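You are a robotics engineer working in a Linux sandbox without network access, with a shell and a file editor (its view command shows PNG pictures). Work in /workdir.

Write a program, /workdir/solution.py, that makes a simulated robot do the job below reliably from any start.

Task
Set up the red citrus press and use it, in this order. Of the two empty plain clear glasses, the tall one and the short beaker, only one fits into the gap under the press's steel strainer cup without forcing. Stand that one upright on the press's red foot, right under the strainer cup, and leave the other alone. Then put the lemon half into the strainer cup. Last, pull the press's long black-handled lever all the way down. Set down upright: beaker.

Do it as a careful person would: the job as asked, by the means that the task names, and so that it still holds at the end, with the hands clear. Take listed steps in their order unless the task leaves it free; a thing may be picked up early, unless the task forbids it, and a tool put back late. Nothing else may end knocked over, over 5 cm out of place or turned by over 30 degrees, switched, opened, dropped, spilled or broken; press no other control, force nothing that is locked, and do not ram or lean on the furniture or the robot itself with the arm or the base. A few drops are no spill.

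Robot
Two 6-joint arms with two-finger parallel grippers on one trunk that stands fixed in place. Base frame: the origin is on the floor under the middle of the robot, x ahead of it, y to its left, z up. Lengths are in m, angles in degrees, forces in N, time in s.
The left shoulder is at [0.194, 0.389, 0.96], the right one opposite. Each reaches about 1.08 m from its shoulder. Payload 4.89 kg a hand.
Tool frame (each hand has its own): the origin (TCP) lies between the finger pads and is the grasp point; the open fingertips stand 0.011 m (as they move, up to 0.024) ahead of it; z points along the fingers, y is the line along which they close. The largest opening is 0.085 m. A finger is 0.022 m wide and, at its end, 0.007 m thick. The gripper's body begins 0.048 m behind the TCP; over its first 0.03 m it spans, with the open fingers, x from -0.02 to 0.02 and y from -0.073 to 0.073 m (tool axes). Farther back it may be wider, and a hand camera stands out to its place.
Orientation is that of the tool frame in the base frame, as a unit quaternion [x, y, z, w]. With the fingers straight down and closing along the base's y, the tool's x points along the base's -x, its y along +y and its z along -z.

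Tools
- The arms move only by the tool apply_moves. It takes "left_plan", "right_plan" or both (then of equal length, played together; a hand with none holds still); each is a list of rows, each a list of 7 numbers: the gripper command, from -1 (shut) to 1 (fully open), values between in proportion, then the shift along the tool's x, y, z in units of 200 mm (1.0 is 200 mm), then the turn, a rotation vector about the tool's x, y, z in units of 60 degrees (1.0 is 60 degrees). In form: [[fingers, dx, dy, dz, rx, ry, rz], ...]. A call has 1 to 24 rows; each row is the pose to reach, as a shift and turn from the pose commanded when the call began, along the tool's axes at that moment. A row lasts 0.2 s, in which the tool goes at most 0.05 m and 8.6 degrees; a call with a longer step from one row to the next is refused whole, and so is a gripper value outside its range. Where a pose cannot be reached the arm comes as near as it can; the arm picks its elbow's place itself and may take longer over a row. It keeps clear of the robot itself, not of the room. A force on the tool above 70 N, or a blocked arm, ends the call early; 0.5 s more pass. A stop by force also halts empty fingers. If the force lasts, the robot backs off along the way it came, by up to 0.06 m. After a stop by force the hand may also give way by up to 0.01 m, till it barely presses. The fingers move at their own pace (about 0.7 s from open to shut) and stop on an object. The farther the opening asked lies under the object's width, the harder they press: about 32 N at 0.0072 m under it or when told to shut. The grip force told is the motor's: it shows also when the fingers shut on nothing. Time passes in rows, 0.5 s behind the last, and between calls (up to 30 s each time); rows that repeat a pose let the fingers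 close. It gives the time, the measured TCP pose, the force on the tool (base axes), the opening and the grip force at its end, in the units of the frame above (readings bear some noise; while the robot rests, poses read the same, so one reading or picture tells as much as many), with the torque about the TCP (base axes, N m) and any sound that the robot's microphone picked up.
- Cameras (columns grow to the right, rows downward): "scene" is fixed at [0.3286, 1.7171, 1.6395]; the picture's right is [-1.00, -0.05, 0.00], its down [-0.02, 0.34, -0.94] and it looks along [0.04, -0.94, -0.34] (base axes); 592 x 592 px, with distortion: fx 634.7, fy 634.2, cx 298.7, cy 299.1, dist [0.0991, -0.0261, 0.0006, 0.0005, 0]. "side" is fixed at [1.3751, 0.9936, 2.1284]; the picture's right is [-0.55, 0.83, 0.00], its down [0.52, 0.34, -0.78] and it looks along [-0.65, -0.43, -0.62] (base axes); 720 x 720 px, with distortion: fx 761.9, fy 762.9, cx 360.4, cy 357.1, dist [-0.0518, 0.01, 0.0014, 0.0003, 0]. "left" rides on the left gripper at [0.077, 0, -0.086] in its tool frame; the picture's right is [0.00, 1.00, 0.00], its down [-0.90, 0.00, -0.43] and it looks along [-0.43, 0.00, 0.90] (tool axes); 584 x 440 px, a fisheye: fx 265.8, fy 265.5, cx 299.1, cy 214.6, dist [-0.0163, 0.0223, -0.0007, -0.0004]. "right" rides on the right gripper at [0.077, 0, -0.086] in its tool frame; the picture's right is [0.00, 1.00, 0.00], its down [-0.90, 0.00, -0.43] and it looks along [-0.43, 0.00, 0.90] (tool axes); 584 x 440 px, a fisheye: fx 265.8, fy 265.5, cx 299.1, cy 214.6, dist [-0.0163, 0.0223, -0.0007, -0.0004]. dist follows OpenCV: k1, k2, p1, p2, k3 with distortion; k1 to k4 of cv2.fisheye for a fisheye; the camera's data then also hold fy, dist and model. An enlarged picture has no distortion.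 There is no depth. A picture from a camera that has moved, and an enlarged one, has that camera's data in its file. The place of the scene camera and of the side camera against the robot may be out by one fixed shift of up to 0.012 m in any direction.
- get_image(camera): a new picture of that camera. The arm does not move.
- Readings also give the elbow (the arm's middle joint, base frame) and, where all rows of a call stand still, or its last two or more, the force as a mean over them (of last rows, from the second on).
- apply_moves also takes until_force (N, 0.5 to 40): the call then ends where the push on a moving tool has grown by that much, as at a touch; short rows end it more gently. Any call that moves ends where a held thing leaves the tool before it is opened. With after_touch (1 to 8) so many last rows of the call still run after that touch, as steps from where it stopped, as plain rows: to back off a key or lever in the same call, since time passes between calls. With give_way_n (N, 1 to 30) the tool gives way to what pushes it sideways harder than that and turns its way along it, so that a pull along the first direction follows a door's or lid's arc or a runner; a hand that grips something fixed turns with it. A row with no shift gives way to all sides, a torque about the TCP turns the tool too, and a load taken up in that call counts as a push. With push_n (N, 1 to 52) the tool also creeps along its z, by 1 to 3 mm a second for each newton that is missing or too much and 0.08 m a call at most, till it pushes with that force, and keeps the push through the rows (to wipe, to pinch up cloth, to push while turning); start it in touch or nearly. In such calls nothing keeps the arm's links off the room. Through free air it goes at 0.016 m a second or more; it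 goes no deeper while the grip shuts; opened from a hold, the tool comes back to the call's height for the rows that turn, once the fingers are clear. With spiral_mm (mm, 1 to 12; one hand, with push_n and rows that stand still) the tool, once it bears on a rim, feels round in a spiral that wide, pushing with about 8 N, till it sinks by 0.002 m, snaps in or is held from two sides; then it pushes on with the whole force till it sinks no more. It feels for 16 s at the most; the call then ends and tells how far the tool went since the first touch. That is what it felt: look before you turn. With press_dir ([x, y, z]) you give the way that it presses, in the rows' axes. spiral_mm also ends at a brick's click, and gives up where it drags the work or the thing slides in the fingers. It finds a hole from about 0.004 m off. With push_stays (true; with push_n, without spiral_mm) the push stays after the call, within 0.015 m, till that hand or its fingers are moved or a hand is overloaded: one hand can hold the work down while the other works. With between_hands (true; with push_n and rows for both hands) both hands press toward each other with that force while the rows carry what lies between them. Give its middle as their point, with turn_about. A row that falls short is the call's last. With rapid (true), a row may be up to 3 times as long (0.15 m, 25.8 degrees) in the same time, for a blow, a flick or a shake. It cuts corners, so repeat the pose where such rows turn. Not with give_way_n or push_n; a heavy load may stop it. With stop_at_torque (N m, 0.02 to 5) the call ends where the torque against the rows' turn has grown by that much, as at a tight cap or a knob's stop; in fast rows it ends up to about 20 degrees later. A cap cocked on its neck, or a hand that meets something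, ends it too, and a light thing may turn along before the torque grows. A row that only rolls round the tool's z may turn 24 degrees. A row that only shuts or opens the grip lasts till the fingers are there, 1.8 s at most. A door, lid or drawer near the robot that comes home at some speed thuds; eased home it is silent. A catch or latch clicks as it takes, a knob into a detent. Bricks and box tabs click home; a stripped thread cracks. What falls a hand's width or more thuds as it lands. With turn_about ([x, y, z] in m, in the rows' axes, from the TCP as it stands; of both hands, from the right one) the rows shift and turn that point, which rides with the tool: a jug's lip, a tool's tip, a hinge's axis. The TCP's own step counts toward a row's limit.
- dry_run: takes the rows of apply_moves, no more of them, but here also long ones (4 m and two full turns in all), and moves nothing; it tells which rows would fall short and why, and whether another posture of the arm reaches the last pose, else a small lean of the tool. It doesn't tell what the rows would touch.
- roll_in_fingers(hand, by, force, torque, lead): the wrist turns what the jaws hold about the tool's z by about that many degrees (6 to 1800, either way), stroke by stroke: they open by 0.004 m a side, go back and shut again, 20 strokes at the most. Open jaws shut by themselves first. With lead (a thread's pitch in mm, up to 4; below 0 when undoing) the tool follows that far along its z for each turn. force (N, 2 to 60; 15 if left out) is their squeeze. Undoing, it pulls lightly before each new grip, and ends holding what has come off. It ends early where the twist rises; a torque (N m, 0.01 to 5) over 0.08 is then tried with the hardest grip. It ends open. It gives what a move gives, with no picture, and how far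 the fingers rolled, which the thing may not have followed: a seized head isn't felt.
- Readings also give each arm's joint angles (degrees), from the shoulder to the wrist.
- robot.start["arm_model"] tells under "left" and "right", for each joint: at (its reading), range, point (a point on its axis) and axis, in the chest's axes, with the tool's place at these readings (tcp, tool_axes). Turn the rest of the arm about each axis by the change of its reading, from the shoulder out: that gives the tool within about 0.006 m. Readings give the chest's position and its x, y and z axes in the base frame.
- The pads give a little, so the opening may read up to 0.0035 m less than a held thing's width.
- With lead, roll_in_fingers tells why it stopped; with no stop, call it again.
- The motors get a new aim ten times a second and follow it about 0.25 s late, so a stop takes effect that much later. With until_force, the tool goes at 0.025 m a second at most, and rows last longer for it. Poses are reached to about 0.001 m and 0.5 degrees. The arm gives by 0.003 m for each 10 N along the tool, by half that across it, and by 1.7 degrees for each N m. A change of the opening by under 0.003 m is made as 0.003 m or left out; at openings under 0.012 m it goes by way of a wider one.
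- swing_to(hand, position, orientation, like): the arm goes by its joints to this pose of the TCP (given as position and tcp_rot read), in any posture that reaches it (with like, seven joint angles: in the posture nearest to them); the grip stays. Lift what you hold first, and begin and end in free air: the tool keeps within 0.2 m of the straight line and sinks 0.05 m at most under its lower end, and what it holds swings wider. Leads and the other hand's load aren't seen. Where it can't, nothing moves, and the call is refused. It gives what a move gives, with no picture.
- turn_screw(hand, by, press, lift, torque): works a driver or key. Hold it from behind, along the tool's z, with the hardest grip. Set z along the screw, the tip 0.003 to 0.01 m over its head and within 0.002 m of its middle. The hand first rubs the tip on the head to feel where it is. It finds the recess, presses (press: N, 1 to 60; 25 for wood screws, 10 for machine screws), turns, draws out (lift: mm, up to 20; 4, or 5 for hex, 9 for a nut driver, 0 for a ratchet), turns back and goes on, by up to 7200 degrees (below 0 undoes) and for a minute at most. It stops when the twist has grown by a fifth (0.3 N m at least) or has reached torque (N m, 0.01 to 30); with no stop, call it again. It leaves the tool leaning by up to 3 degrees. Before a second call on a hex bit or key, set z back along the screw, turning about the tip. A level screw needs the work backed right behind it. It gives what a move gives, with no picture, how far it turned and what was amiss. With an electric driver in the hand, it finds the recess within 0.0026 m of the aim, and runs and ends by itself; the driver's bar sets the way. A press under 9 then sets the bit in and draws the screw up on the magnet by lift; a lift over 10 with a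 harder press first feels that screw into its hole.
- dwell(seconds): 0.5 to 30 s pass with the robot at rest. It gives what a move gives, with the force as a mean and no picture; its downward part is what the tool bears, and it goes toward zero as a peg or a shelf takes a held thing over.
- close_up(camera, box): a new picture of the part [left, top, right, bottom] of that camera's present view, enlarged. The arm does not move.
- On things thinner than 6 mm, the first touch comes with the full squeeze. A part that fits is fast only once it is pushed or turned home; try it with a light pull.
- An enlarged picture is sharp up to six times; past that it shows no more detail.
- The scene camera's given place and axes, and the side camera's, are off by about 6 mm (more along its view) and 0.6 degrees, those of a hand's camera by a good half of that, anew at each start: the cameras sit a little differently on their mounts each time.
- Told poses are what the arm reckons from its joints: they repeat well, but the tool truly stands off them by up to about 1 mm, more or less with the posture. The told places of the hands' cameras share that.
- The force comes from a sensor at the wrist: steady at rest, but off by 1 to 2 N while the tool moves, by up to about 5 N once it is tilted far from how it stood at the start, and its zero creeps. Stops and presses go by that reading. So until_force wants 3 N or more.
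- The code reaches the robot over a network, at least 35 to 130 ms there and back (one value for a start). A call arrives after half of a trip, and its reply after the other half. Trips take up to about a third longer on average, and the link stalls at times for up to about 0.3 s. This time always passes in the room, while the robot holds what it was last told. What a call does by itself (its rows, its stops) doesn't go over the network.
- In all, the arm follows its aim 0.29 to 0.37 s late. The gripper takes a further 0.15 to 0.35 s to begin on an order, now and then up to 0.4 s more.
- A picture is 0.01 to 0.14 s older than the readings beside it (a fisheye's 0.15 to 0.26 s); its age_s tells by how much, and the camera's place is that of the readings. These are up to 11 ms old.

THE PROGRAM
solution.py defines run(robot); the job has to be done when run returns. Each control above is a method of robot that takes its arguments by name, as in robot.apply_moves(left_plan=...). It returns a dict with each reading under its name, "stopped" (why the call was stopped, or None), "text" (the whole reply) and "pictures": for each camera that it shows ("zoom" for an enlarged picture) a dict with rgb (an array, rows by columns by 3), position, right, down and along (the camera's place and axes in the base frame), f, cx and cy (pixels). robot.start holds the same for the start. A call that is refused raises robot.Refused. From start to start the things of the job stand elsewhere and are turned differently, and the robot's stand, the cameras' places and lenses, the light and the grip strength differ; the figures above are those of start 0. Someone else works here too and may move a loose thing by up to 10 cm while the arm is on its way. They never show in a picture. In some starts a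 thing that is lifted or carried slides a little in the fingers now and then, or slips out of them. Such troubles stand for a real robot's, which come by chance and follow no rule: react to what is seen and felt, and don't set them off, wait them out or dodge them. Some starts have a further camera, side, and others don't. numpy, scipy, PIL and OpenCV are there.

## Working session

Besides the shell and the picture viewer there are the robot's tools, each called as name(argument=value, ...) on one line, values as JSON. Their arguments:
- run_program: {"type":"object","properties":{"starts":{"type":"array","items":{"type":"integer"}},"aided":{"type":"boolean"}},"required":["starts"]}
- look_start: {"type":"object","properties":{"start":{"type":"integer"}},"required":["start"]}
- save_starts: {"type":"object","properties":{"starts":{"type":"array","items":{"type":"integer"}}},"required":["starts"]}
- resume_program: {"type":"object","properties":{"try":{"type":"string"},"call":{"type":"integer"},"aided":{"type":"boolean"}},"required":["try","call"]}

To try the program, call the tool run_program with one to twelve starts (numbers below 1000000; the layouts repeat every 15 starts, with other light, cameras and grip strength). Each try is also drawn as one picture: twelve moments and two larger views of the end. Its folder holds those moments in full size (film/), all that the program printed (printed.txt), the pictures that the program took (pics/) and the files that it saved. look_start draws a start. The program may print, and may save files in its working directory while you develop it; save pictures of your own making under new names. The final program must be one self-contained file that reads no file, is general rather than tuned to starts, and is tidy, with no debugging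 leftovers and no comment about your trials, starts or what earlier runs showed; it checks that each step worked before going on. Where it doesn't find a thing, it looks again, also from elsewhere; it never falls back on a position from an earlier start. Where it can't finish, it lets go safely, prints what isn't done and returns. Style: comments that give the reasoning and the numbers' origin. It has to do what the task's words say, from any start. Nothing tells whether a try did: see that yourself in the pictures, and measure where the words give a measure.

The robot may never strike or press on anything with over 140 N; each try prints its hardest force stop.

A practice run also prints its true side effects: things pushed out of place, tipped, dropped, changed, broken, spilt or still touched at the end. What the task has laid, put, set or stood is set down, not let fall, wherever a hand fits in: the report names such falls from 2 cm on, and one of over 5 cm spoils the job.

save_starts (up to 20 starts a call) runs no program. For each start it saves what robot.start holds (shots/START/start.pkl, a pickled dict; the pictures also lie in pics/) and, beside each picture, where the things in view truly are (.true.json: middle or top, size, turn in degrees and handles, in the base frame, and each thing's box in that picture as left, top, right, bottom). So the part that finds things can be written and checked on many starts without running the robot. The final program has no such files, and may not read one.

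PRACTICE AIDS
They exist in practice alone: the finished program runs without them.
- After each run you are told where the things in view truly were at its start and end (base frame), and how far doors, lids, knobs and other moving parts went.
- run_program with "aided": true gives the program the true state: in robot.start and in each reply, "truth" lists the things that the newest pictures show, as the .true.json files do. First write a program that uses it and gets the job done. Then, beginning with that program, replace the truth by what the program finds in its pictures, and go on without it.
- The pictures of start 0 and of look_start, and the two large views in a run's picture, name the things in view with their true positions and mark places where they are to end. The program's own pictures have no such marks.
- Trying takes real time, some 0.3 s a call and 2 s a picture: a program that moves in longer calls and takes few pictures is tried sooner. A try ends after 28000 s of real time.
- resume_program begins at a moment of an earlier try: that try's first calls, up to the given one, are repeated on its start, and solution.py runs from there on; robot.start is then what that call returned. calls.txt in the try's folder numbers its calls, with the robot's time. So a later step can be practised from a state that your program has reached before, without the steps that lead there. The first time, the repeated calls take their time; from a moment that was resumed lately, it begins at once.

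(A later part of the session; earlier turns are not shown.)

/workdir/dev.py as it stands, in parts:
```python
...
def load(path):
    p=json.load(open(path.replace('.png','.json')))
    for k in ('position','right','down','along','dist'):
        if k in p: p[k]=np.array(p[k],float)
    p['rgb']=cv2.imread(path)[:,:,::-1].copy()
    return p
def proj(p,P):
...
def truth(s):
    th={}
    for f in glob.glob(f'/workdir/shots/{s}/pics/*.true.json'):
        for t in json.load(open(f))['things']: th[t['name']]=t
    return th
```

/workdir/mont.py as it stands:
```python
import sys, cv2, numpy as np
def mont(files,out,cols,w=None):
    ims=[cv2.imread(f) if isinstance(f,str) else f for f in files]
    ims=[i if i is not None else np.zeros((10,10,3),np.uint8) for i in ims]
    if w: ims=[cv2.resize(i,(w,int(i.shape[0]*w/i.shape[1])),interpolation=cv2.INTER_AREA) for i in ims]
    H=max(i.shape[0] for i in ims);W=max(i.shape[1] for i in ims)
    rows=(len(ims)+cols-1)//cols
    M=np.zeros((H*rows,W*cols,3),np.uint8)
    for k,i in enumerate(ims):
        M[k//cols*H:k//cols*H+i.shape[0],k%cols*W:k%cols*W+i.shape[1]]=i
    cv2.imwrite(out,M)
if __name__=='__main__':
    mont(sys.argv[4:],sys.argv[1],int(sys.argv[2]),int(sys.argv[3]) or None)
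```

```bash
cd /workdir; cat > solution.py <<'E'
import numpy as np, sys
sys.path.insert(0,'/workdir')
from dev import *
def run(robot):
    s=robot.start
    def zoom(cam,P,h):
        c=proj(s['pictures'][cam],P)
        r=robot.close_up(camera=cam,box=[int(c[0]-h),int(c[1]-h),int(c[0]+h),int(c[1]+h)])
    r=robot.apply_moves(left_plan=[[1,0,0.2*k,0.1*k,0,0,0] for k in range(1,5)])
    print(r['left_position'],r['left_tcp_rot'])
    zoom('scene',np.array(r['left_position'])+[0,0,0.08],80)
    zoom('scene',np.array(r['left_position'])+[0,0,0.16],135)
    r=robot.apply_moves(left_plan=[[0.55,0,0,0,0,0,-0.25*k] for k in range(1,7)])
    print(r['left_position'],r['left_tcp_rot'],r['left_opening'])
    zoom('scene',np.array(r['left_position'])+[0,0,0.08],80)
    r=robot.close_up(camera='left',box=[200,120,400,320]); print(r['text'],{k:v for k,v in r['pictures']['zoom'].items() if k!='rgb'}, r['pictures']['zoom']['rgb'].shape)
    r=robot.close_up(camera='left',box=[400,60,500,160]); print(r['text'],{k:v for k,v in r['pictures']['zoom'].items() if k!='rgb'}, r['pictures']['zoom']['rgb'].shape)
    robot.get_image(camera='left')
E
```

```text
(no output)
```

run_program(starts=[0])

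```text
start 0: the program crashed; ended at 2 s after 3 calls; force stops 0; side effects: none; picture: runs/003_start0/film.png
truly, at the start (base frame, m): juice beaker middle [0.513, 0.641, 0.943], turned 67.0 degrees; foot of the press top [0.488, 0.502, 0.912], turned 45.0 degrees; lemon half middle [0.305, 0.84, 0.94], turned 22.0 degrees; press's strainer top [0.488, 0.502, 1.075], turned 45.0 degrees; press lever middle [0.566, 0.424, 1.298], turned to 100.0 degrees (shut 100.0, open 0.0)
truly, at the end (base frame, m): juice beaker middle [0.513, 0.641, 0.943], turned 67.0 degrees; foot of the press top [0.488, 0.502, 0.912], turned 45.0 degrees; lemon half middle [0.305, 0.84, 0.94], turned 22.0 degrees; press's strainer top [0.488, 0.502, 1.075], turned 45.0 degrees; press lever middle [0.566, 0.424, 1.298], turned to 100.0 degrees (shut 100.0, open 0.0)
truly, parts that move: press lever turns from 100 (shut) to 0 (open) degrees: 100 at the start, 100 to 100 on the way, 100 at the end
[0.2487, 0.8025, 1.4315] [0.0, 1.0, -0.002, 0.0]
Traceback (most recent call last):
  File "solution.py", line 12, in run
    zoom('scene',np.array(r['left_position'])+[0,0,0.16],135)
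    ~~~~^^^^^^^^^^^^^^^^^^^^^^^^^^^^^^^^^^^^^^^^^^^^^^^^^^^^^
  File "solution.py", line 8, in zoom
    r=robot.close_up(camera=cam,box=[int(c[0]-h),int(c[1]-h),int(c[0]+h),int(c[1]+h)])
Refused: -29 is not a number from 0 to 592
```

```bash
cd /workdir; sed -i 's/box=\[int(c\[0\]-h),int(c\[1\]-h),int(c\[0\]+h),int(c\[1\]+h)\]/box=[int(c[0]-h),max(0,int(c[1]-h)),int(c[0]+h),max(0,int(c[1]-h))+2*h]/' solution.py
```

```text
(no output)
```

run_program(starts=[0], aided=true)

```text
start 0: the program ran to its end; ended at 4 s after 8 calls; force stops 0; side effects: none; picture: runs/004_start0/film.png
truly, at the start (base frame, m): juice beaker middle [0.513, 0.641, 0.943], turned 67.0 degrees; foot of the press top [0.488, 0.502, 0.912], turned 45.0 degrees; lemon half middle [0.305, 0.84, 0.94], turned 22.0 degrees; press's strainer top [0.488, 0.502, 1.075], turned 45.0 degrees; press lever middle [0.566, 0.424, 1.298], turned to 100.0 degrees (shut 100.0, open 0.0)
truly, at the end (base frame, m): juice beaker middle [0.513, 0.641, 0.943], turned 67.0 degrees; foot of the press top [0.488, 0.502, 0.912], turned 45.0 degrees; lemon half middle [0.305, 0.84, 0.94], turned 22.0 degrees; press's strainer top [0.488, 0.502, 1.075], turned 45.0 degrees; press lever middle [0.566, 0.424, 1.298], turned to 100.0 degrees (shut 100.0, open 0.0)
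truly, parts that move: press lever turns from 100 (shut) to 0 (open) degrees: 100 at the start, 100 to 100 on the way, 100 at the end
[0.2487, 0.8025, 1.4315] [0.0, 1.0, -0.002, 0.0]
[0.249, 0.8036, 1.4314] [0.708, -0.706, -0.001, 0.001] 0.0663
2.61 times; it has an f, cx and cy of its own {'position': array([0.2494, 0.726 , 1.5183]), 'right': array([-1.0e+00, -1.7e-03,  4.0e-04]), 'down': array([-0.0013,  0.9022,  0.4313]), 'along': array([-0.001 ,  0.4313, -0.9023]), 'f': 694.9, 'cx': 288.8, 'cy': 274.4, 'age_s': 0.178} (584, 584, 3)
3.12 times; it has an f, cx and cy of its own {'position': array([0.2494, 0.726 , 1.5183]), 'right': array([-1.0e+00, -1.2e-03,  3.0e-04]), 'down': array([-9.000e-04,  9.023e-01,  4.313e-01]), 'along': array([-7.000e-04,  4.313e-01, -9.022e-01]), 'f': 828.7, 'cx': -336.8, 'cy': 737.5, 'age_s': 0.167} (584, 584, 3)
```

```bash
cd /workdir; ls runs/004_start0/pics; python3 mont.py v/a.jpg 3 592 runs/004_start0/pics/00{2,3,5,6,7}_zoom.png runs/004_start0/pics/008_left.png
```

```text
000_left.json
000_left.png
000_right.json
000_right.png
000_scene.json
000_scene.png
000_side.json
000_side.png
002_zoom.json
002_zoom.png
003_zoom.json
003_zoom.png
005_zoom.json
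005_zoom.png
006_zoom.json
006_zoom.png
007_zoom.json
007_zoom.png
008_left.json
008_left.png
```

View /workdir/v/a.jpg

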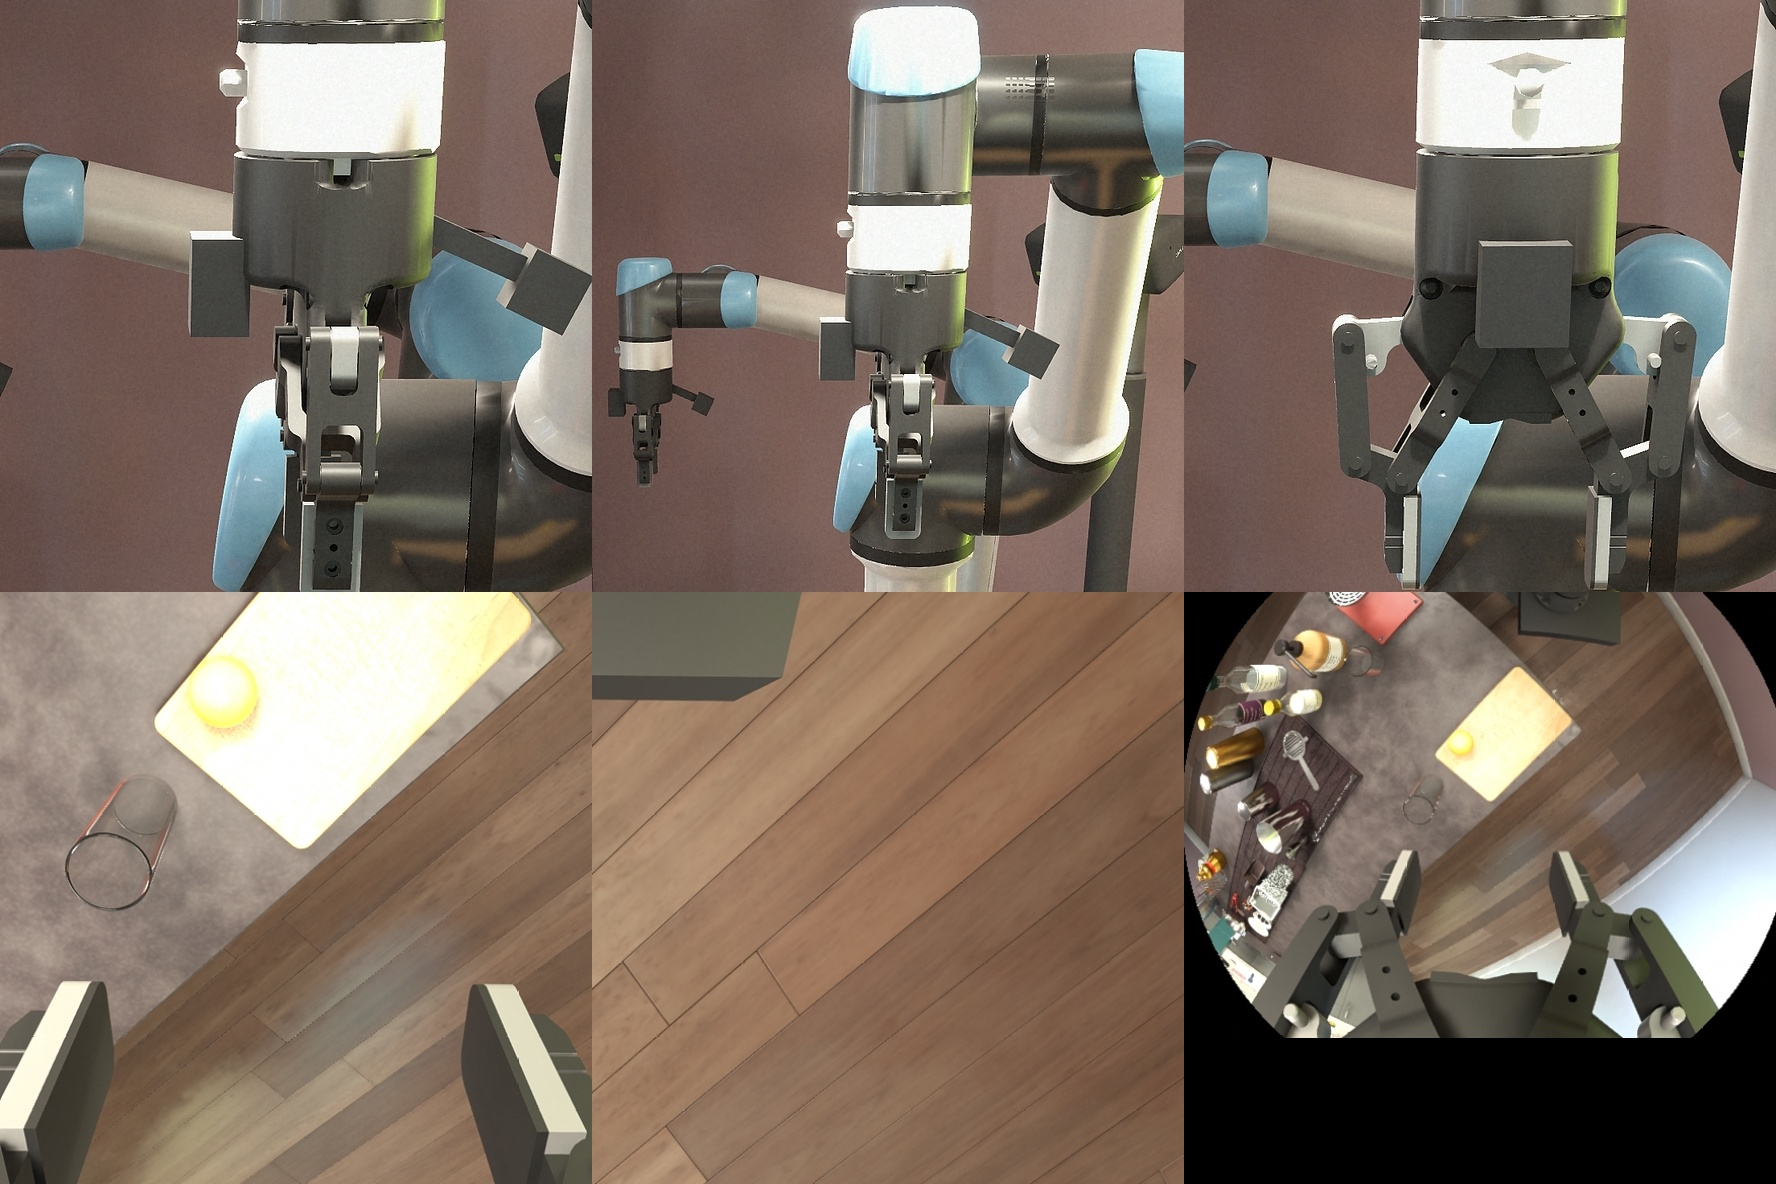

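```bash
cd /workdir; cat >> dev.py <<'E'
def pframe(s):
    t=truth(s)["press's strainer"]; a=np.radians(t['yaw'])
    return np.array([t['top'][0],t['top'][1],0.]),np.array([[np.cos(a),-np.sin(a),0],[np.sin(a),np.cos(a),0],[0,0,1]])
def ortho(p,O,R,z,ur=(-0.3,0.7),vr=(-0.3,0.7),res=0.002):
    u=np.arange(ur[0],ur[1],res); v=np.arange(vr[0],vr[1],res)
    U,V=np.meshgrid(u,v,indexing='ij')
    P=O+np.stack([U,V,np.full_like(U,z)],-1)@R.T
    uv=proj(p,P).astype(np.float32)
    im=cv2.remap(p['rgb'],uv[...,0],uv[...,1],cv2.INTER_LINEAR)[:,:,::-1].copy()
    for g in np.arange(-0.3,0.71,0.1):
        i=int(round((g-ur[0])/res)); j=int(round((g-vr[0])/res))
        c=(0,255,0) if abs(g)<1e-6 else (0,110,0)
        if 0<=i<im.shape[0]: im[i,::3]=c
        if 0<=j<im.shape[1]: im[::3,j]=c
    return im
E
python3 - <<'E'
from dev import *
from mont import mont
ims=[]
for s in (0,1,4,7,9,14):
    O,R=pframe(s)
    ims.append(ortho(load(f'shots/{s}/pics/000_side.png'),O,R,0.9))
mont(ims,'v/a.jpg',3)
for s in range(15):
    O,R=pframe(s); t=truth(s)
    print(s,'beaker',np.round((np.array(t['juice beaker']['centre'])-O)@R,3)[:2],'lemon',np.round((np.array(t['lemon half']['centre'])-O)@R,3)[:2],'board',np.round((np.array(t['wooden board']['centre'])-O)@R,3)[:2] if 'wooden board' in t else None,'Lbase',np.round((np.array([.06,.42,0])-O)@R,3)[:2])
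E
```

```text
0 beaker [0.116 0.081] lemon [0.11  0.368] board None Lbase [-0.361  0.245]
1 beaker [-0.038  0.168] lemon [0.193 0.493] board None Lbase [-0.64  0.51]
2 beaker [0.179 0.129] lemon [0.1   0.388] board [0.1   0.388] Lbase [-0.59  0.41]
3 beaker [0.098 0.171] lemon [0.23  0.438] board None Lbase [-0.59  0.41]
4 beaker [0.153 0.203] lemon [0.121 0.364] board None Lbase [-0.64  0.41]
5 beaker [0.152 0.112] lemon [0.086 0.374] board None Lbase [-0.64  0.46]
6 beaker [0.101 0.128] lemon [0.165 0.282] board [0.1   0.324] Lbase [-0.59  0.46]
7 beaker [0.004 0.23 ] lemon [0.12  0.455] board None Lbase [-0.31   0.344]
8 beaker [0.127 0.13 ] lemon [0.17  0.445] board [0.1   0.479] Lbase [-0.59  0.51]
9 beaker [0.109 0.195] lemon [0.331 0.416] board None Lbase [-0.64  0.51]
10 beaker [0.142 0.225] lemon [0.093 0.415] board None Lbase [-0.64  0.46]
11 beaker [0.216 0.2  ] lemon [0.185 0.407] board [0.1   0.383] Lbase [-0.59  0.46]
12 beaker [-0.001  0.251] lemon [0.052 0.372] board [-0.012  0.425] Lbase [-0.64  0.46]
13 beaker [-0.016  0.185] lemon [0.064 0.36 ] board [0.1   0.369] Lbase [-0.64  0.46]
14 beaker [0.226 0.165] lemon [0.084 0.322] board [0.1   0.339] Lbase [-0.64  0.51]
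```

View /workdir/v/a.jpg

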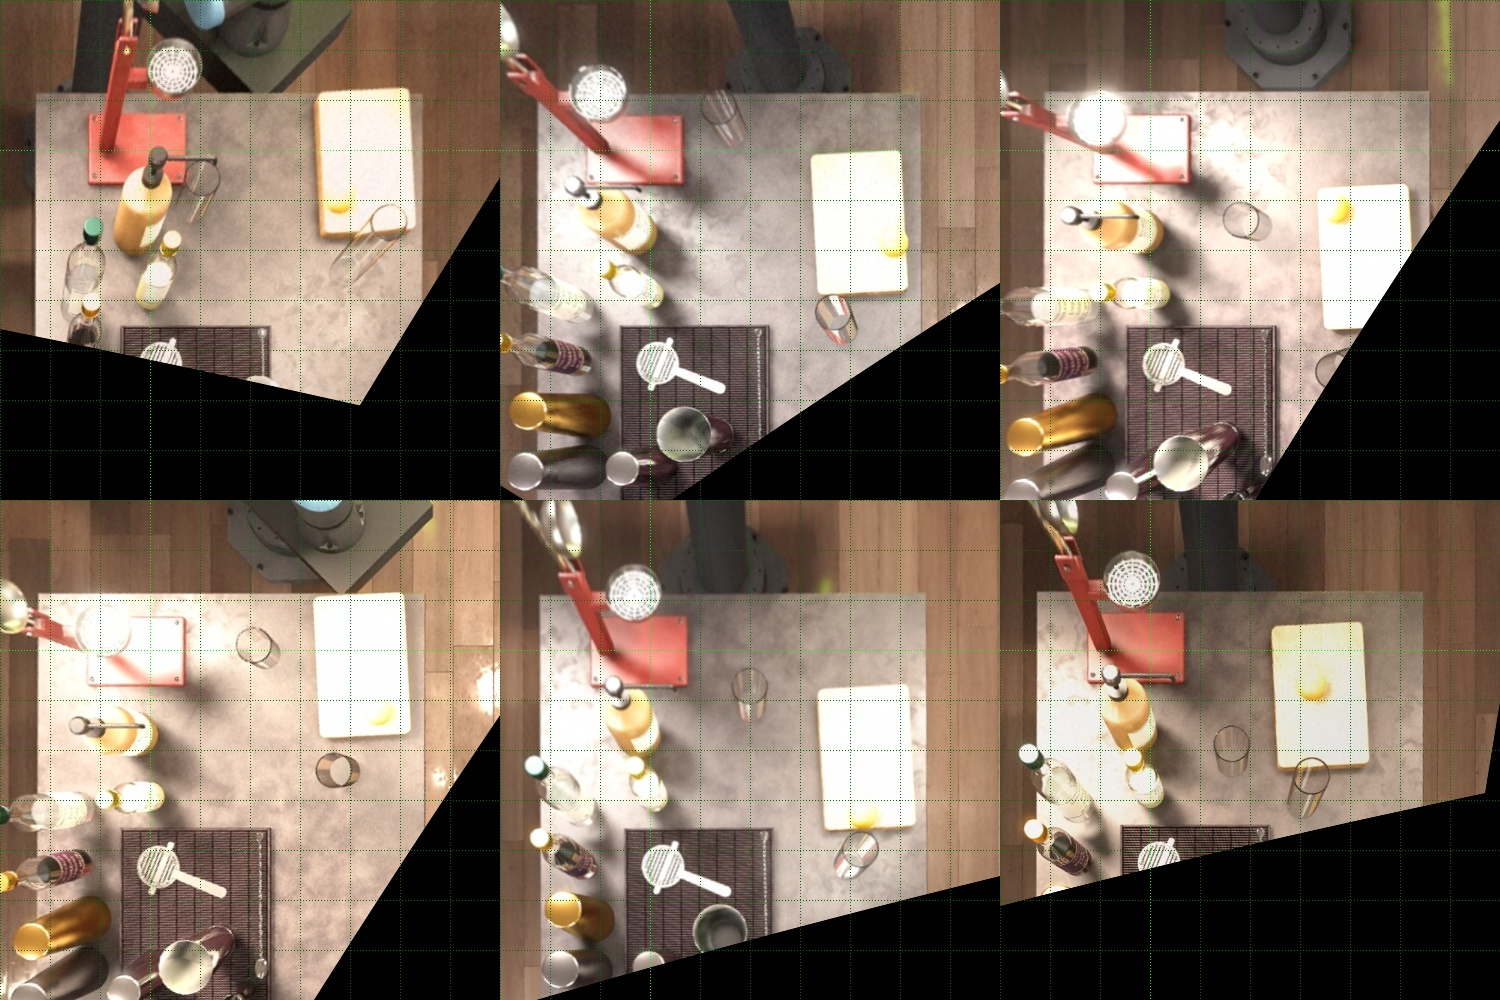

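```bash
mkdir -p /workdir/src; cd /workdir
cat > src/kin.py <<'E'
import numpy as np
from scipy.spatial.transform import Rotation

UP = np.array([0.0, 0.0, 1.0])


def unit(v):
    v = np.asarray(v, float)
    return v / np.linalg.norm(v, axis=-1, keepdims=True)


def turn(axis, angle):
    """Rotation matrix (or a stack of them) about a unit axis, angle in radians."""
    return Rotation.from_rotvec(np.asarray(axis) * np.asarray(angle)[..., None]).as_matrix()


def dot(a, b):
    return np.sum(a * b, axis=-1)


def apply(rot, v):
    return np.einsum("...ij,...j->...i", rot, v)


def angle_about(axis, a, b):
    """The angle that turns a into b about the axis."""
    return np.arctan2(dot(axis, np.cross(a, b)), dot(a, b) - dot(a, axis) * dot(b, axis))


class Kinematics:
    JOINTS = [0, 1, 3, 4, 5, 6]  # the third of the seven readings is a dummy

    def __init__(self, start, hand):
        model = start["arm_model"][hand]
        chest, axes = np.array(start["chest position"]), np.array(start["chest axes"])
        self.q0 = np.radians(model["at"])[self.JOINTS]
        self.low, self.high = np.radians(model["range"])[self.JOINTS].T
        self.point = chest + np.array(model["point"])[self.JOINTS] @ axes
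        self.axis = unit(np.array(model["axis"])[self.JOINTS] @ axes)
        self.tcp = chest + np.array(model["tcp"]) @ axes
        self.rot = Rotation.from_matrix((np.array(model["tool_axes"]) @ axes).T).as_matrix()
        self.hand_length = dot(self.tcp - self.point[4], self.rot[:, 2])
        self.wrist = self.tcp - self.hand_length * self.rot[:, 2]
        self.branches = [(a, b) for a in (1, -1) for b in (1, -1)]
        self.branch = min(self.branches, key=lambda b: np.nan_to_num(
            np.abs(self.inverse(self.tcp[None], self.rot[None], b) - self.q0).max(), nan=9.0))

    def forward(self, q):
        """Joint points (n, 6, 3), joint axes (n, 6, 3), TCP (n, 3) and tool axes (n, 3, 3)."""
        rot, shift = np.tile(np.eye(3), (len(q), 1, 1)), np.zeros((len(q), 3))
        points, axes = [], []
        for j in range(6):
            here = apply(rot, self.point[j]) + shift
            points.append(here)
            axes.append(apply(rot, self.axis[j]))
            rot = rot @ turn(self.axis[j], q[:, j] - self.q0[j])
            shift = here - apply(rot, self.point[j])
        return np.stack(points, 1), np.stack(axes, 1), apply(rot, self.tcp) + shift, rot @ self.rot

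    def inverse(self, pos, rot, branch=None):
        """Closed-form joint angles (n, 6) in the posture the arm started in; NaN out of reach."""
        shoulder_side, wrist_side = branch or self.branch
        p, w = self.point, self.axis
        n = w[1]
        wrist = pos - self.hand_length * rot[:, :, 2] - p[0]
        with np.errstate(invalid="ignore"):
            offset = dot(self.wrist - p[0], n) / np.hypot(wrist[:, 0], wrist[:, 1])
            t0 = angle_about(w[0], n, wrist) + shoulder_side * np.arccos(offset)
        lost = np.isnan(t0)
        back = turn(w[0], -np.nan_to_num(t0))
        wrist, rot = apply(back, wrist) + p[0], back @ rot
        link = wrist_side * unit(np.cross(n, rot[:, :, 2]) + 1e-9)
        pitch = angle_about(n, w[4], link)
        pitched = turn(n, pitch) @ self.rot
        t4 = angle_about(link, pitched[:, :, 2], rot[:, :, 2])
        bent = turn(link, t4) @ pitched
        t5 = angle_about(rot[:, :, 2], bent[:, :, 0], rot[:, :, 0]) * np.sign(dot(w[5], self.rot[:, 2]))
        reach = wrist - dot(self.wrist - p[4], w[4]) * link - p[1]
        upper, fore = p[2] - p[1], p[3] - p[2]
        upper, fore, reach = (v - dot(v, n)[..., None] * n for v in (upper, fore, reach))
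        a, b = np.linalg.norm(upper), np.linalg.norm(fore)
        cosine = (dot(reach, reach) - a * a - b * b) / (2 * a * b)
        lost |= np.abs(cosine) > 1
        bend = angle_about(n, upper, fore)
        t2 = np.sign(bend) * np.arccos(np.clip(cosine, -1, 1)) - bend
        t1 = angle_about(n, upper + apply(turn(n, t2), fore), reach)
        q = self.q0 + np.stack([t0, t1, t2 * np.sign(dot(w[2], n)),
                                (pitch - t1 - t2) * np.sign(dot(w[3], n)), t4, t5], 1)
        middle = (self.low + self.high) / 2
        q = middle + (q - middle + np.pi) % (2 * np.pi) - np.pi
        q[lost] = np.nan
        return q
E
python3 - <<'E'
import sys,pickle; sys.path.insert(0,'src')
from kin import *
for s in (0,1,7):
  d=pickle.load(open(f'shots/{s}/start.pkl','rb'))
  for h in ('left','right'):
    k=Kinematics(d,h)
    q=k.q0+np.random.uniform(-.3,.3,(1000,6)); q[:,2]=np.abs(q[:,2])+.1
    _,_,p,R=k.forward(q)
    e=np.abs(k.inverse(p,R)-q).max(1)
    print(s,h,k.branch,k.hand_length,np.nanpercentile(e,[50,90,99]),np.isnan(e).sum())
k=Kinematics(pickle.load(open('shots/0/start.pkl','rb')),'left')
print(k.forward(np.radians([[0.5,-3.8,80.9,77.1,90,0.5]]))[2:])
E
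```

```text
0 left (-1, -1) 0.24201017024980026 [1.00742428e-04 1.25485551e-04 2.51886307e-01] 5
0 right (1, 1) 0.24210007891049073 [7.60613047e-05 1.23914132e-04 1.55559981e-04] 0
1 left (-1, -1) 0.24200043332819476 [3.82941881e-05 6.32716430e-05 9.61098084e-05] 0
1 right (1, 1) 0.24204979086916278 [4.99744548e-05 7.24657831e-05 1.01087172e-04] 0
7 left (-1, -1) 0.24201016757989832 [2.96036721e-05 9.99921285e-05 7.23425819e-01] 7
7 right (1, 1) 0.242050109578486 [4.36219233e-05 5.93992691e-05 7.39805737e-05] 0
(array([[0.51271131, 0.28199215, 1.22941973]]), array([[[-9.99999975e-01,  1.00044060e-04, -2.00691837e-04],
        [ 1.00029822e-04,  9.99999992e-01,  7.09540562e-05],
        [ 2.00698934e-04,  7.09339792e-05, -9.99999977e-01]]]))
```

```bash
cd /workdir; cat > src/world.py <<'E'
from kin import *

COUNTER_Z = 0.900
FOOT_Z = 0.912
GRID_Z = 1.075
CUP_RIM_Z, CUP_RADIUS = 1.085, 0.047
SPOUT_Z = 1.022
PIVOT = np.array([0.0, -0.090, 1.135])
LEVER_UP = 100.0
HANDLE_FROM, HANDLE_TO, HANDLE_RADIUS = 0.22, 0.32, 0.013
BEAKER_RADIUS, BEAKER_HEIGHT = 0.033, 0.085
TALL_RADIUS, TALL_HEIGHT = 0.033, 0.15
LEMON_RADIUS, LEMON_HEIGHT = 0.029, 0.036
BOARD_SIZE = np.array([0.28, 0.18, 0.022])
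MAX_OPENING = 0.085


def box(low, high):
    middle, half = (np.array(low) + high) / 2, (np.array(high) - low) / 2

    def distance(p):
        d = np.abs(p - middle) - half
        return np.linalg.norm(np.maximum(d, 0), axis=-1) + np.minimum(d.max(-1), 0)
    return distance


def post(u, v, radius, low, high):
    def distance(p):
        a = np.hypot(p[..., 0] - u, p[..., 1] - v) - radius
        b = np.abs(p[..., 2] - (low + high) / 2) - (high - low) / 2
        return np.hypot(np.maximum(a, 0), np.maximum(b, 0)) + np.minimum(np.maximum(a, b), 0)
    return distance


def from_segment(p, a, b):
    t = np.clip(dot(p - a, b - a) / dot(b - a, b - a), 0, 1)
    return np.linalg.norm(p - a - t[..., None] * (b - a), axis=-1)


def rod(a, b, radius):
    a, b = np.array(a, float), np.array(b, float)
    return lambda p: from_segment(p, a, b) - radius


def strainer(p):
    """The cup with its 43 degree funnel and spout."""
    r = np.hypot(p[..., 0], p[..., 1])
    cup = post(0, 0, CUP_RADIUS, 1.037, CUP_RIM_Z)(p)
    cone = (r - 0.006) * 0.68 - (p[..., 2] - 1.037) * 0.73
    return np.minimum(np.maximum(cup, cone), post(0, 0, 0.006, SPOUT_Z, 1.04)(p))


def lever_axes(angle):
    """Along the lever, and the way its handle goes when it is pulled (press frame)."""
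    c, s = np.cos(np.radians(angle)), np.sin(np.radians(angle))
    return np.array([0, c, s]), np.array([0, s, -c])


def lever(angle):
    along, ahead = lever_axes(angle)
    mouth = PIVOT + 0.09 * along + 0.045 * ahead
    bar = rod(PIVOT, PIVOT + HANDLE_TO * along, HANDLE_RADIUS)
    return lambda p: np.minimum(bar(p), np.maximum(np.linalg.norm(p - mouth, axis=-1) - 0.043, dot(p - mouth, ahead)))


FIXTURES = {
    "counter": box((-0.115, -0.225, 0.0), (2.0, 0.545, COUNTER_Z)),
    "foot": box((-0.07, -0.125, 0.89), (0.07, 0.07, FOOT_Z)),
    "column": box((-0.02, -0.105, 0.9), (0.02, -0.074, 1.152)),
    "strainer": strainer,
    "syrup": post(0.165, -0.03, 0.046, 0.9, 1.065),
    "pump": rod((0.165, -0.03, 1.098), (0.165, 0.06, 1.096), 0.018),
    "bottles": box((0.25, -0.225, 0.9), (2.0, 0.035, 1.17)),
    "mat": box((0.35, -0.06, 0.9), (2.0, 0.24, 0.92)),
    "shakers": box((0.5, -0.06, 0.9), (2.0, 0.24, 1.1)),
}


def hand_spheres(opening):
    """Rows of x, y, z, radius in the tool frame; the first 12 are the fingers."""
    half = opening / 2
    tip = 0.024 - 0.013 * (opening / MAX_OPENING) ** 2
    fingers = [(x, s * (half + 0.006), tip - z, 0.006) for s in (1, -1) for x in (-0.005, 0.005)
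               for z in (0.006, 0.02, 0.034)]
    links = [(x, s * y, z, 0.01) for s in (1, -1) for x in (-0.009, 0.009)
             for y, z in ((half + 0.022, tip - 0.048), (half / 2 + 0.041, tip - 0.075), (0.06, -0.088))]
    body = [(0, y, -0.064, 0.018) for y in (-0.02, 0, 0.02)]
    body += [(0, 0, z, 0.039) for z in (-0.12, -0.15, -0.18, -0.21, -0.24, -0.265)]
    plug = [(-0.055, y, z, 0.001) for y in (-0.016, 0, 0.016) for z in (-0.085, -0.096, -0.108, -0.12)]
    camera = [(x, y, z, 0.001) for y in (-0.013, 0.013) for x, z in ((0.088, -0.081), (0.066, -0.091), (0.099, -0.103), (0.076, -0.114))]
    return np.array(fingers + links + body + plug + camera)


class Press:
    def __init__(self, x, y, yaw):
        self.pose = np.array([x, y, yaw])
        self.origin, self.rot = np.array([x, y, 0.0]), turn(UP, yaw)

    def to_base(self, p):
        return self.origin + np.asarray(p) @ self.rot.T

    def from_base(self, p):
        return (np.asarray(p) - self.origin) @ self.rot


def arm_spheres(kin, q):
    points, axes, _, rot = kin.forward(q)
    n = axes[:, 1]
    knee = points[:, 2] + dot(points[:, 1] - points[:, 2], n)[:, None] * n
    wrist = points[:, 4] + dot(kin.wrist - kin.point[4], kin.axis[4]) * axes[:, 4]
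    links = [(points[:, 1], knee, 0.06, 6), (knee, points[:, 2], 0.062, 2), (points[:, 2], points[:, 3], 0.047, 9),
             (points[:, 3] + 0.15 * (points[:, 3] - points[:, 4]), points[:, 4], 0.044, 4),
             (points[:, 4] + 0.2 * (points[:, 4] - wrist), wrist, 0.044, 4)]
    centres = np.concatenate([a[:, None] + np.linspace(0, 1, k)[:, None] * (b - a)[:, None] for a, b, _, k in links], 1)
    return centres, np.concatenate([[r] * k for _, _, r, k in links]), points, knee


def tool_rot(heading, dip, flip=False):
    """Fingers close level; tool z dips by dip under the heading; the camera hangs on the lower side."""
    h, d = np.radians(heading), np.radians(dip)
    z = np.array([np.cos(h) * np.cos(d), np.sin(h) * np.cos(d), -np.sin(d)])
    y = np.array([-np.sin(h), np.cos(h), 0.0]) * (-1 if flip else 1)
    return np.stack([np.cross(y, z), y, z], 1)


def evaluate(kin, press, obst, pos, rot, opening, detail=False):
    """pos, rot in press frame"""
    P, R = press.to_base(pos), press.rot @ rot
    q = kin.inverse(P, R)
    if np.isnan(q).any():
        return None
    lim = np.degrees(np.minimum(q - kin.low, kin.high - q).min())
    sing = np.degrees(np.abs(q[:, 4]).min())
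    hs = hand_spheres(opening)
    hp = pos[:, None] + hs[:, :3] @ rot.transpose(0, 2, 1)
    c, r, pts, knee = arm_spheres(kin, q)
    cp = press.from_base(c)
    hand = {k: (f(hp) - hs[:, 3]).min() for k, f in obst.items()}
    arm = min((f(cp) - r).min() for f in obst.values())
    far = np.concatenate([press.to_base(hp), c[:, -8:]], 1); fr = np.concatenate([hs[:, 3], r[-8:]])
    base = kin.point[0]
    selfc = min((from_segment(far, pts[:, 1, None], knee[:, None]) - fr - 0.06).min(),
                (from_segment(far, base + [0, 0, 0.02], base - [0, 0, 0.16]) - fr - 0.07).min(),
                (box((-0.1, -0.56, 0.7), (0.19, 0.56, 0.8))(far) - fr).min())
    k = min(hand, key=hand.get)
    return dict(lim=lim, sing=sing, hand=hand[k], by=k, arm=arm, selfc=selfc, elbow=np.degrees(q[:, 2].min()), jump=np.degrees(np.abs(np.diff(q, axis=0)).max()) if len(q) > 1 else 0, q=np.degrees(q))
E
cat > feas.py <<'E'
import sys,pickle; sys.path.insert(0,'src')
from world import *
import dev
d=pickle.load(open('shots/1/start.pkl','rb'))
K={h:Kinematics(d,h) for h in('left','right')}
def stand(u,v,head):
    a=np.radians(head); o=-turn(UP,a)@np.array([u,v,0]); return Press(o[0],o[1],a)
def ok(e): return e and e['lim']>5 and e['sing']>15 and e['arm']>0.02 and e['selfc']>0.015 and e['elbow']>15 and e['jump']<60
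ob=dict(FIXTURES,lever=lever(100))
for (u,v,head) in [(-.7,.09,0),(-.65,-.01,0),(-.7,-.01,45),(-.65,.09,45),(-.65,-.01,45),(-.7,.09,-45),(-.65,-.01,-45)]:
    pr=stand(u,v,head); print('==',u,v,head,pr.pose.round(3))
    for h,k in K.items():
        res=[]
        for hd in range(-120,60,15):
            R=tool_rot(hd,32); dirn=np.array([np.cos(np.radians(hd)),np.sin(np.radians(hd)),0])
            pos=np.array([[0,0,.968]-dirn*t for t in (0.004,.04,.08,.13)])
            e=evaluate(k,pr,ob,pos,np.array([R]*4),0.085)
            if ok(e) and e['hand']>0.003: res.append(f"{hd}({e['hand']*1e3:.0f},{e['selfc']*1e3:.0f})")
        print(h,'place',' '.join(res))
        res=[]
        for hd in range(-180,180,15):
            R=tool_rot(hd,70)
            pos=np.array([[0,0,z] for z in (1.11,1.14)])
            e=evaluate(k,pr,ob,pos,np.array([R]*2),0.065)
            if ok(e) and e['hand']>0.003: res.append(f"{hd}({e['hand']*1e3:.0f},{e['selfc']*1e3:.0f})")
        print(h,'lemon',' '.join(res))
        res=[]
        for beta in range(0,360,30):
          for gam in (-30,0,30,60):
            for flip in (1,-1):
                P=[];RR=[]
                for ang in range(100,-1,-10):
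                    al,ah=lever_axes(ang)
                    side=np.cos(np.radians(beta))*np.array([1,0,0])+np.sin(np.radians(beta))*ah
                    z=np.cos(np.radians(gam))*side-np.sin(np.radians(gam))*al
                    y=flip*np.cross(al,side)
                    P.append(PIVOT+.28*al);RR.append(np.stack([np.cross(y,z),y,z],1))
                e=evaluate(k,pr,FIXTURES,np.array(P),np.array(RR),0.05)
                if ok(e) and e['hand']>0.01: res.append(f"b{beta}g{gam}f{flip}({e['selfc']*1e3:.0f},{e['sing']:.0f})")
        print(h,'lever',' '.join(res))
E
time python3 feas.py
```

```text
== -0.7 0.09 0 [ 0.7  -0.09  0.  ]
left place -120(10,268) -105(10,268) -90(10,272) -75(10,261) -60(10,245) -45(10,235) -30(10,210) -15(10,194) 0(4,195)
left lemon -105(8,268) -90(8,268) -75(8,268) -60(8,269) -45(8,269)
left lever 
right place -60(10,268) -45(10,272) -30(10,237) -15(10,200) 0(4,185)
right lemon -60(8,268) -45(8,268)
right lever b0g-30f1(203,90) b0g0f1(233,98) b30g-30f1(196,62) b30g0f1(254,52) b30g30f1(271,52) b30g30f-1(271,52) b60g-30f1(191,28) b60g0f1(230,16) b60g30f1(268,24) b60g30f-1(268,24)
== -0.65 -0.01 0 [0.65 0.01 0.  ]
left place -120(10,268) -105(10,268) -90(10,257) -75(10,220) -60(10,185) -45(10,165) -30(10,167) -15(10,168) 0(4,171)
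left lemon -135(8,269) -120(8,268) -105(8,268) -90(8,268) -75(8,269) -60(8,269) -45(8,270)
left lever b0g-30f1(205,121) b0g0f1(175,103) b0g30f1(170,55) b0g30f-1(170,55)
right place -45(10,269) -30(10,243) -15(10,195) 0(4,173)
right lemon 
right lever b0g-30f1(202,100) b0g0f1(246,113) b30g-30f1(196,74) b30g0f1(252,66) b30g30f1(268,63) b60g-30f1(193,38) b60g0f1(240,26)
== -0.7 -0.01 45 [0.488 0.502 0.785]
left place -120(10,227) -105(10,197) -90(10,147) -75(10,87) -60(10,26)
left lemon -135(8,263) -120(8,258) -105(8,251) -90(8,242) -75(8,234) -60(8,226) -45(8,221)
left lever b0g-30f1(69,125) b0g60f1(90,31) b30g30f1(145,27) b30g60f1(144,34) b240g60f-1(112,47) b270g60f-1(99,38) b300g60f-1(99,31) b330g60f1(74,29)
right place -15(10,149) 0(4,155)
right lemon 
right lever 
== -0.65 0.09 45 [0.523 0.396 0.785]
left place -120(10,210) -105(10,162) -90(10,104) -75(10,39) -15(10,36) 0(4,103)
left lemon -135(8,262) -120(8,257) -105(8,249) -90(8,242) -75(8,235) -60(8,230) -45(8,228)
left lever b0g-30f1(123,136) b0g60f1(48,27) b270g60f-1(74,28) b300g60f-1(62,23) b330g60f1(32,22)
right place -45(10,151) -30(10,154) -15(10,157) 0(4,160)
right lemon 
right lever b0g-30f1(211,75) b0g0f1(173,88) b30g0f1(277,49)
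== -0.65 -0.01 45 [0.453 0.467 0.785]
left place -120(10,181) -105(10,150) -90(10,89) -75(10,26)
left lemon -135(8,256) -120(8,249) -105(8,240) -90(8,231) -75(8,222) -60(8,214) -45(8,208)
left lever b0g-30f1(48,130) b0g60f1(44,38) b30g60f1(101,44) b210g0f-1(54,47) b240g60f-1(77,49) b270g60f-1(62,40) b300g60f-1(59,35) b330g60f1(23,34)
right place -30(10,137) -15(10,139) 0(4,151)
right lemon 
right lever 
== -0.7 0.09 -45 [ 0.431 -0.559 -0.785]
left place -60(10,247) -45(10,236) -30(10,185) -15(10,156) 0(4,144)
left lemon 
left lever 
right place -90(10,247) -45(10,128) -30(10,85) -15(10,21)
right lemon -75(8,249) -60(8,241) -45(8,232)
right lever b0g-30f1(95,60) b0g60f1(244,65) b30g30f1(247,28) b30g30f-1(247,28) b30g60f1(268,54) b60g0f-1(167,19) b60g30f1(213,36) b60g30f-1(213,36) b60g60f1(251,54) b90g-30f-1(111,22) b90g0f-1(127,36) b90g30f1(155,49) b90g30f-1(155,49) b90g60f1(199,61) b90g60f-1(199,61) b120g-30f-1(80,36) b120g0f-1(76,51) b120g30f-1(93,63) b120g60f1(155,70) b120g60f-1(155,70) b150g-30f-1(72,46) b150g0f-1(52,64) b150g60f-1(129,80) b240g60f-1(104,107) b270g60f-1(125,110) b300g60f-1(162,104) b330g60f1(212,87) b330g60f-1(212,87)
== -0.65 -0.01 -45 [ 0.467 -0.453 -0.785]
left place -75(10,271) -60(10,275) -45(10,256) -30(10,201) -15(10,164) 0(4,152)
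left lemon 
left lever 
right place -30(10,138) -15(10,96) 0(4,33)
right lemon 
right lever b0g0f1(186,82) b0g60f1(211,74) b30g-30f1(109,35) b30g60f1(242,56) b60g30f1(210,32) b60g30f-1(210,32) b60g60f1(249,52) b90g0f-1(142,26) b90g30f1(173,43) b90g30f-1(173,43) b90g60f1(222,57) b90g60f-1(222,57) b120g-30f-1(88,25) b120g0f-1(102,42) b120g30f-1(126,55) b120g60f1(165,64) b120g60f-1(165,64) b150g-30f-1(62,36) b150g0f-1(54,55) b180g0f-1(56,61) b300g60f-1(137,109) b330g60f1(183,97) b330g60f-1(192,97)
real	0m2.236s
user	0m2.348s
sys	0m0.052s
```

```bash
cd /workdir; cat > feas2.py <<'E'
exec(open('feas.py').read().split('for (u,v,head)')[0])
for (u,v,head) in [(-.7,.09,0),(-.65,-.01,0),(-.7,-.01,45),(-.65,.09,45),(-.65,-.01,45),(-.7,.09,-45)]:
    pr=stand(u,v,head); print('==',u,v,head,pr.pose.round(3))
    for h,k in K.items():
        res=[]
        for beta in range(0,360,30):
          for g0,g1 in [(a,b) for a in range(-30,181,30) for b in range(-30,181,30) if abs(a-b)<=90]:
            for flip in (1,):
                P=[];RR=[]
                for ang in range(100,-1,-10):
                    gam=g1+(g0-g1)*ang/100
                    al,ah=lever_axes(ang)
                    side=np.cos(np.radians(beta))*np.array([1,0,0])+np.sin(np.radians(beta))*ah
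                    z=np.cos(np.radians(gam))*side-np.sin(np.radians(gam))*al
                    y=flip*np.cross(al,side)
                    P.append(PIVOT+.29*al);RR.append(np.stack([np.cross(y,z),y,z],1))
                e=evaluate(k,pr,FIXTURES,np.array(P),np.array(RR),0.05)
                if ok(e) and e['hand']>0.01 and e['sing']>25 and e['selfc']>.05: res.append((abs(g0-g1),f"b{beta}g{g0}>{g1}({e['selfc']*1e3:.0f},{e['sing']:.0f},{e['lim']:.0f})"))
        print(h,len(res),' '.join(r[1] for r in sorted(res)[:14]))
E
time python3 feas2.py
```

```text
== -0.7 0.09 0 [ 0.7  -0.09  0.  ]
left 2 b330g0>60(191,27,16) b330g-30>60(191,27,16)
right 29 b0g-30>-30(204,90,41) b0g0>0(234,98,39) b210g150>150(270,52,7) b30g-30>-30(197,62,32) b30g0>0(256,52,47) b30g30>30(270,52,18) b60g-30>-30(191,28,15) b0g-30>0(204,102,39) b0g0>-30(218,90,54) b0g30>0(234,89,32) b210g120>150(268,65,13) b210g150>180(276,52,7) b30g-30>0(197,62,32) b30g0>-30(256,52,68)
== -0.65 -0.01 0 [0.65 0.01 0.  ]
left 15 b0g-30>-30(205,121,24) b0g0>0(172,102,34) b0g30>30(169,53,28) b180g150>150(169,53,15) b0g-30>0(172,102,38) b0g0>-30(211,127,24) b0g0>30(169,53,34) b0g30>0(172,95,28) b180g150>180(172,95,15) b0g-30>30(169,53,37) b0g30>-30(209,115,24) b0g30>120(190,31,28) b120g150>60(268,34,21) b300g30>120(268,34,40)
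right 29 b0g0>0(249,113,30) b30g-30>-30(197,74,33) b30g0>0(254,66,40) b30g30>30(268,63,16) b60g-30>-30(193,39,19) b60g0>0(242,26,39) b0g-30>0(204,114,30) b0g0>-30(225,101,47) b0g30>0(249,101,23) b240g150>180(269,30,31) b30g-30>0(197,75,33) b30g0>-30(254,66,64) b30g0>30(254,66,16) b30g30>0(276,63,40)
== -0.7 -0.01 45 [0.488 0.502 0.785]
left 62 b0g-30>-30(63,126,11) b0g60>60(91,32,39) b120g120>120(100,32,26) b30g30>30(145,28,15) b30g60>60(144,35,31) b330g60>60(75,29,37) b90g120>120(98,38,41) b0g0>-30(63,117,11) b0g30>60(91,27,33) b0g60>90(141,43,49) b120g120>90(146,42,26) b210g150>180(76,55,15) b300g60>90(146,42,25) b30g30>0(76,55,15)
right 0 
== -0.65 0.09 45 [0.523 0.396 0.785]
left 43 b0g-30>-30(116,136,9) b90g120>120(73,29,35) b0g0>-30(116,146,9) b0g60>90(97,37,30) b120g120>90(123,35,13) b210g150>180(77,95,15) b300g60>90(120,35,25) b30g30>0(77,95,15) b30g30>60(109,32,16) b330g60>90(99,36,43) b60g150>120(96,32,43) b90g120>90(116,37,35) b0g30>-30(113,133,9) b0g30>90(97,33,25)
right 7 b0g-30>-30(207,75,20) b0g0>0(172,88,22) b30g0>0(276,49,24) b0g-30>0(172,90,26) b0g0>-30(207,75,30) b30g0>-30(282,49,32) b0g30>-30(207,75,17)
== -0.65 -0.01 45 [0.453 0.467 0.785]
left 58 b120g120>120(60,36,23) b30g180>180(52,47,18) b30g60>60(101,45,34) b60g120>120(75,49,28) b90g120>120(62,41,44) b0g60>90(108,47,49) b120g120>90(105,45,23) b300g60>90(105,45,25) b30g180>150(72,47,18) b30g30>60(101,43,15) b30g60>30(76,41,31) b30g60>90(114,50,34) b330g60>90(111,45,49) b60g120>90(104,52,28)
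right 0 
== -0.7 0.09 -45 [ 0.431 -0.559 -0.785]
left 0 
right 169 b0g-30>-30(101,59,21) b0g60>60(242,65,15) b0g90>90(183,81,37) b120g120>120(159,104,25) b120g60>60(145,70,14) b120g90>90(185,81,30) b150g120>120(211,86,8) b210g150>150(251,28,15) b240g150>150(209,36,26) b270g120>120(193,61,20) b270g150>150(151,49,40) b270g180>180(125,36,39) b300g120>120(145,70,32) b300g150>150(88,63,32)
real	0m6.746s
user	0m6.887s
sys	0m0.036s
```

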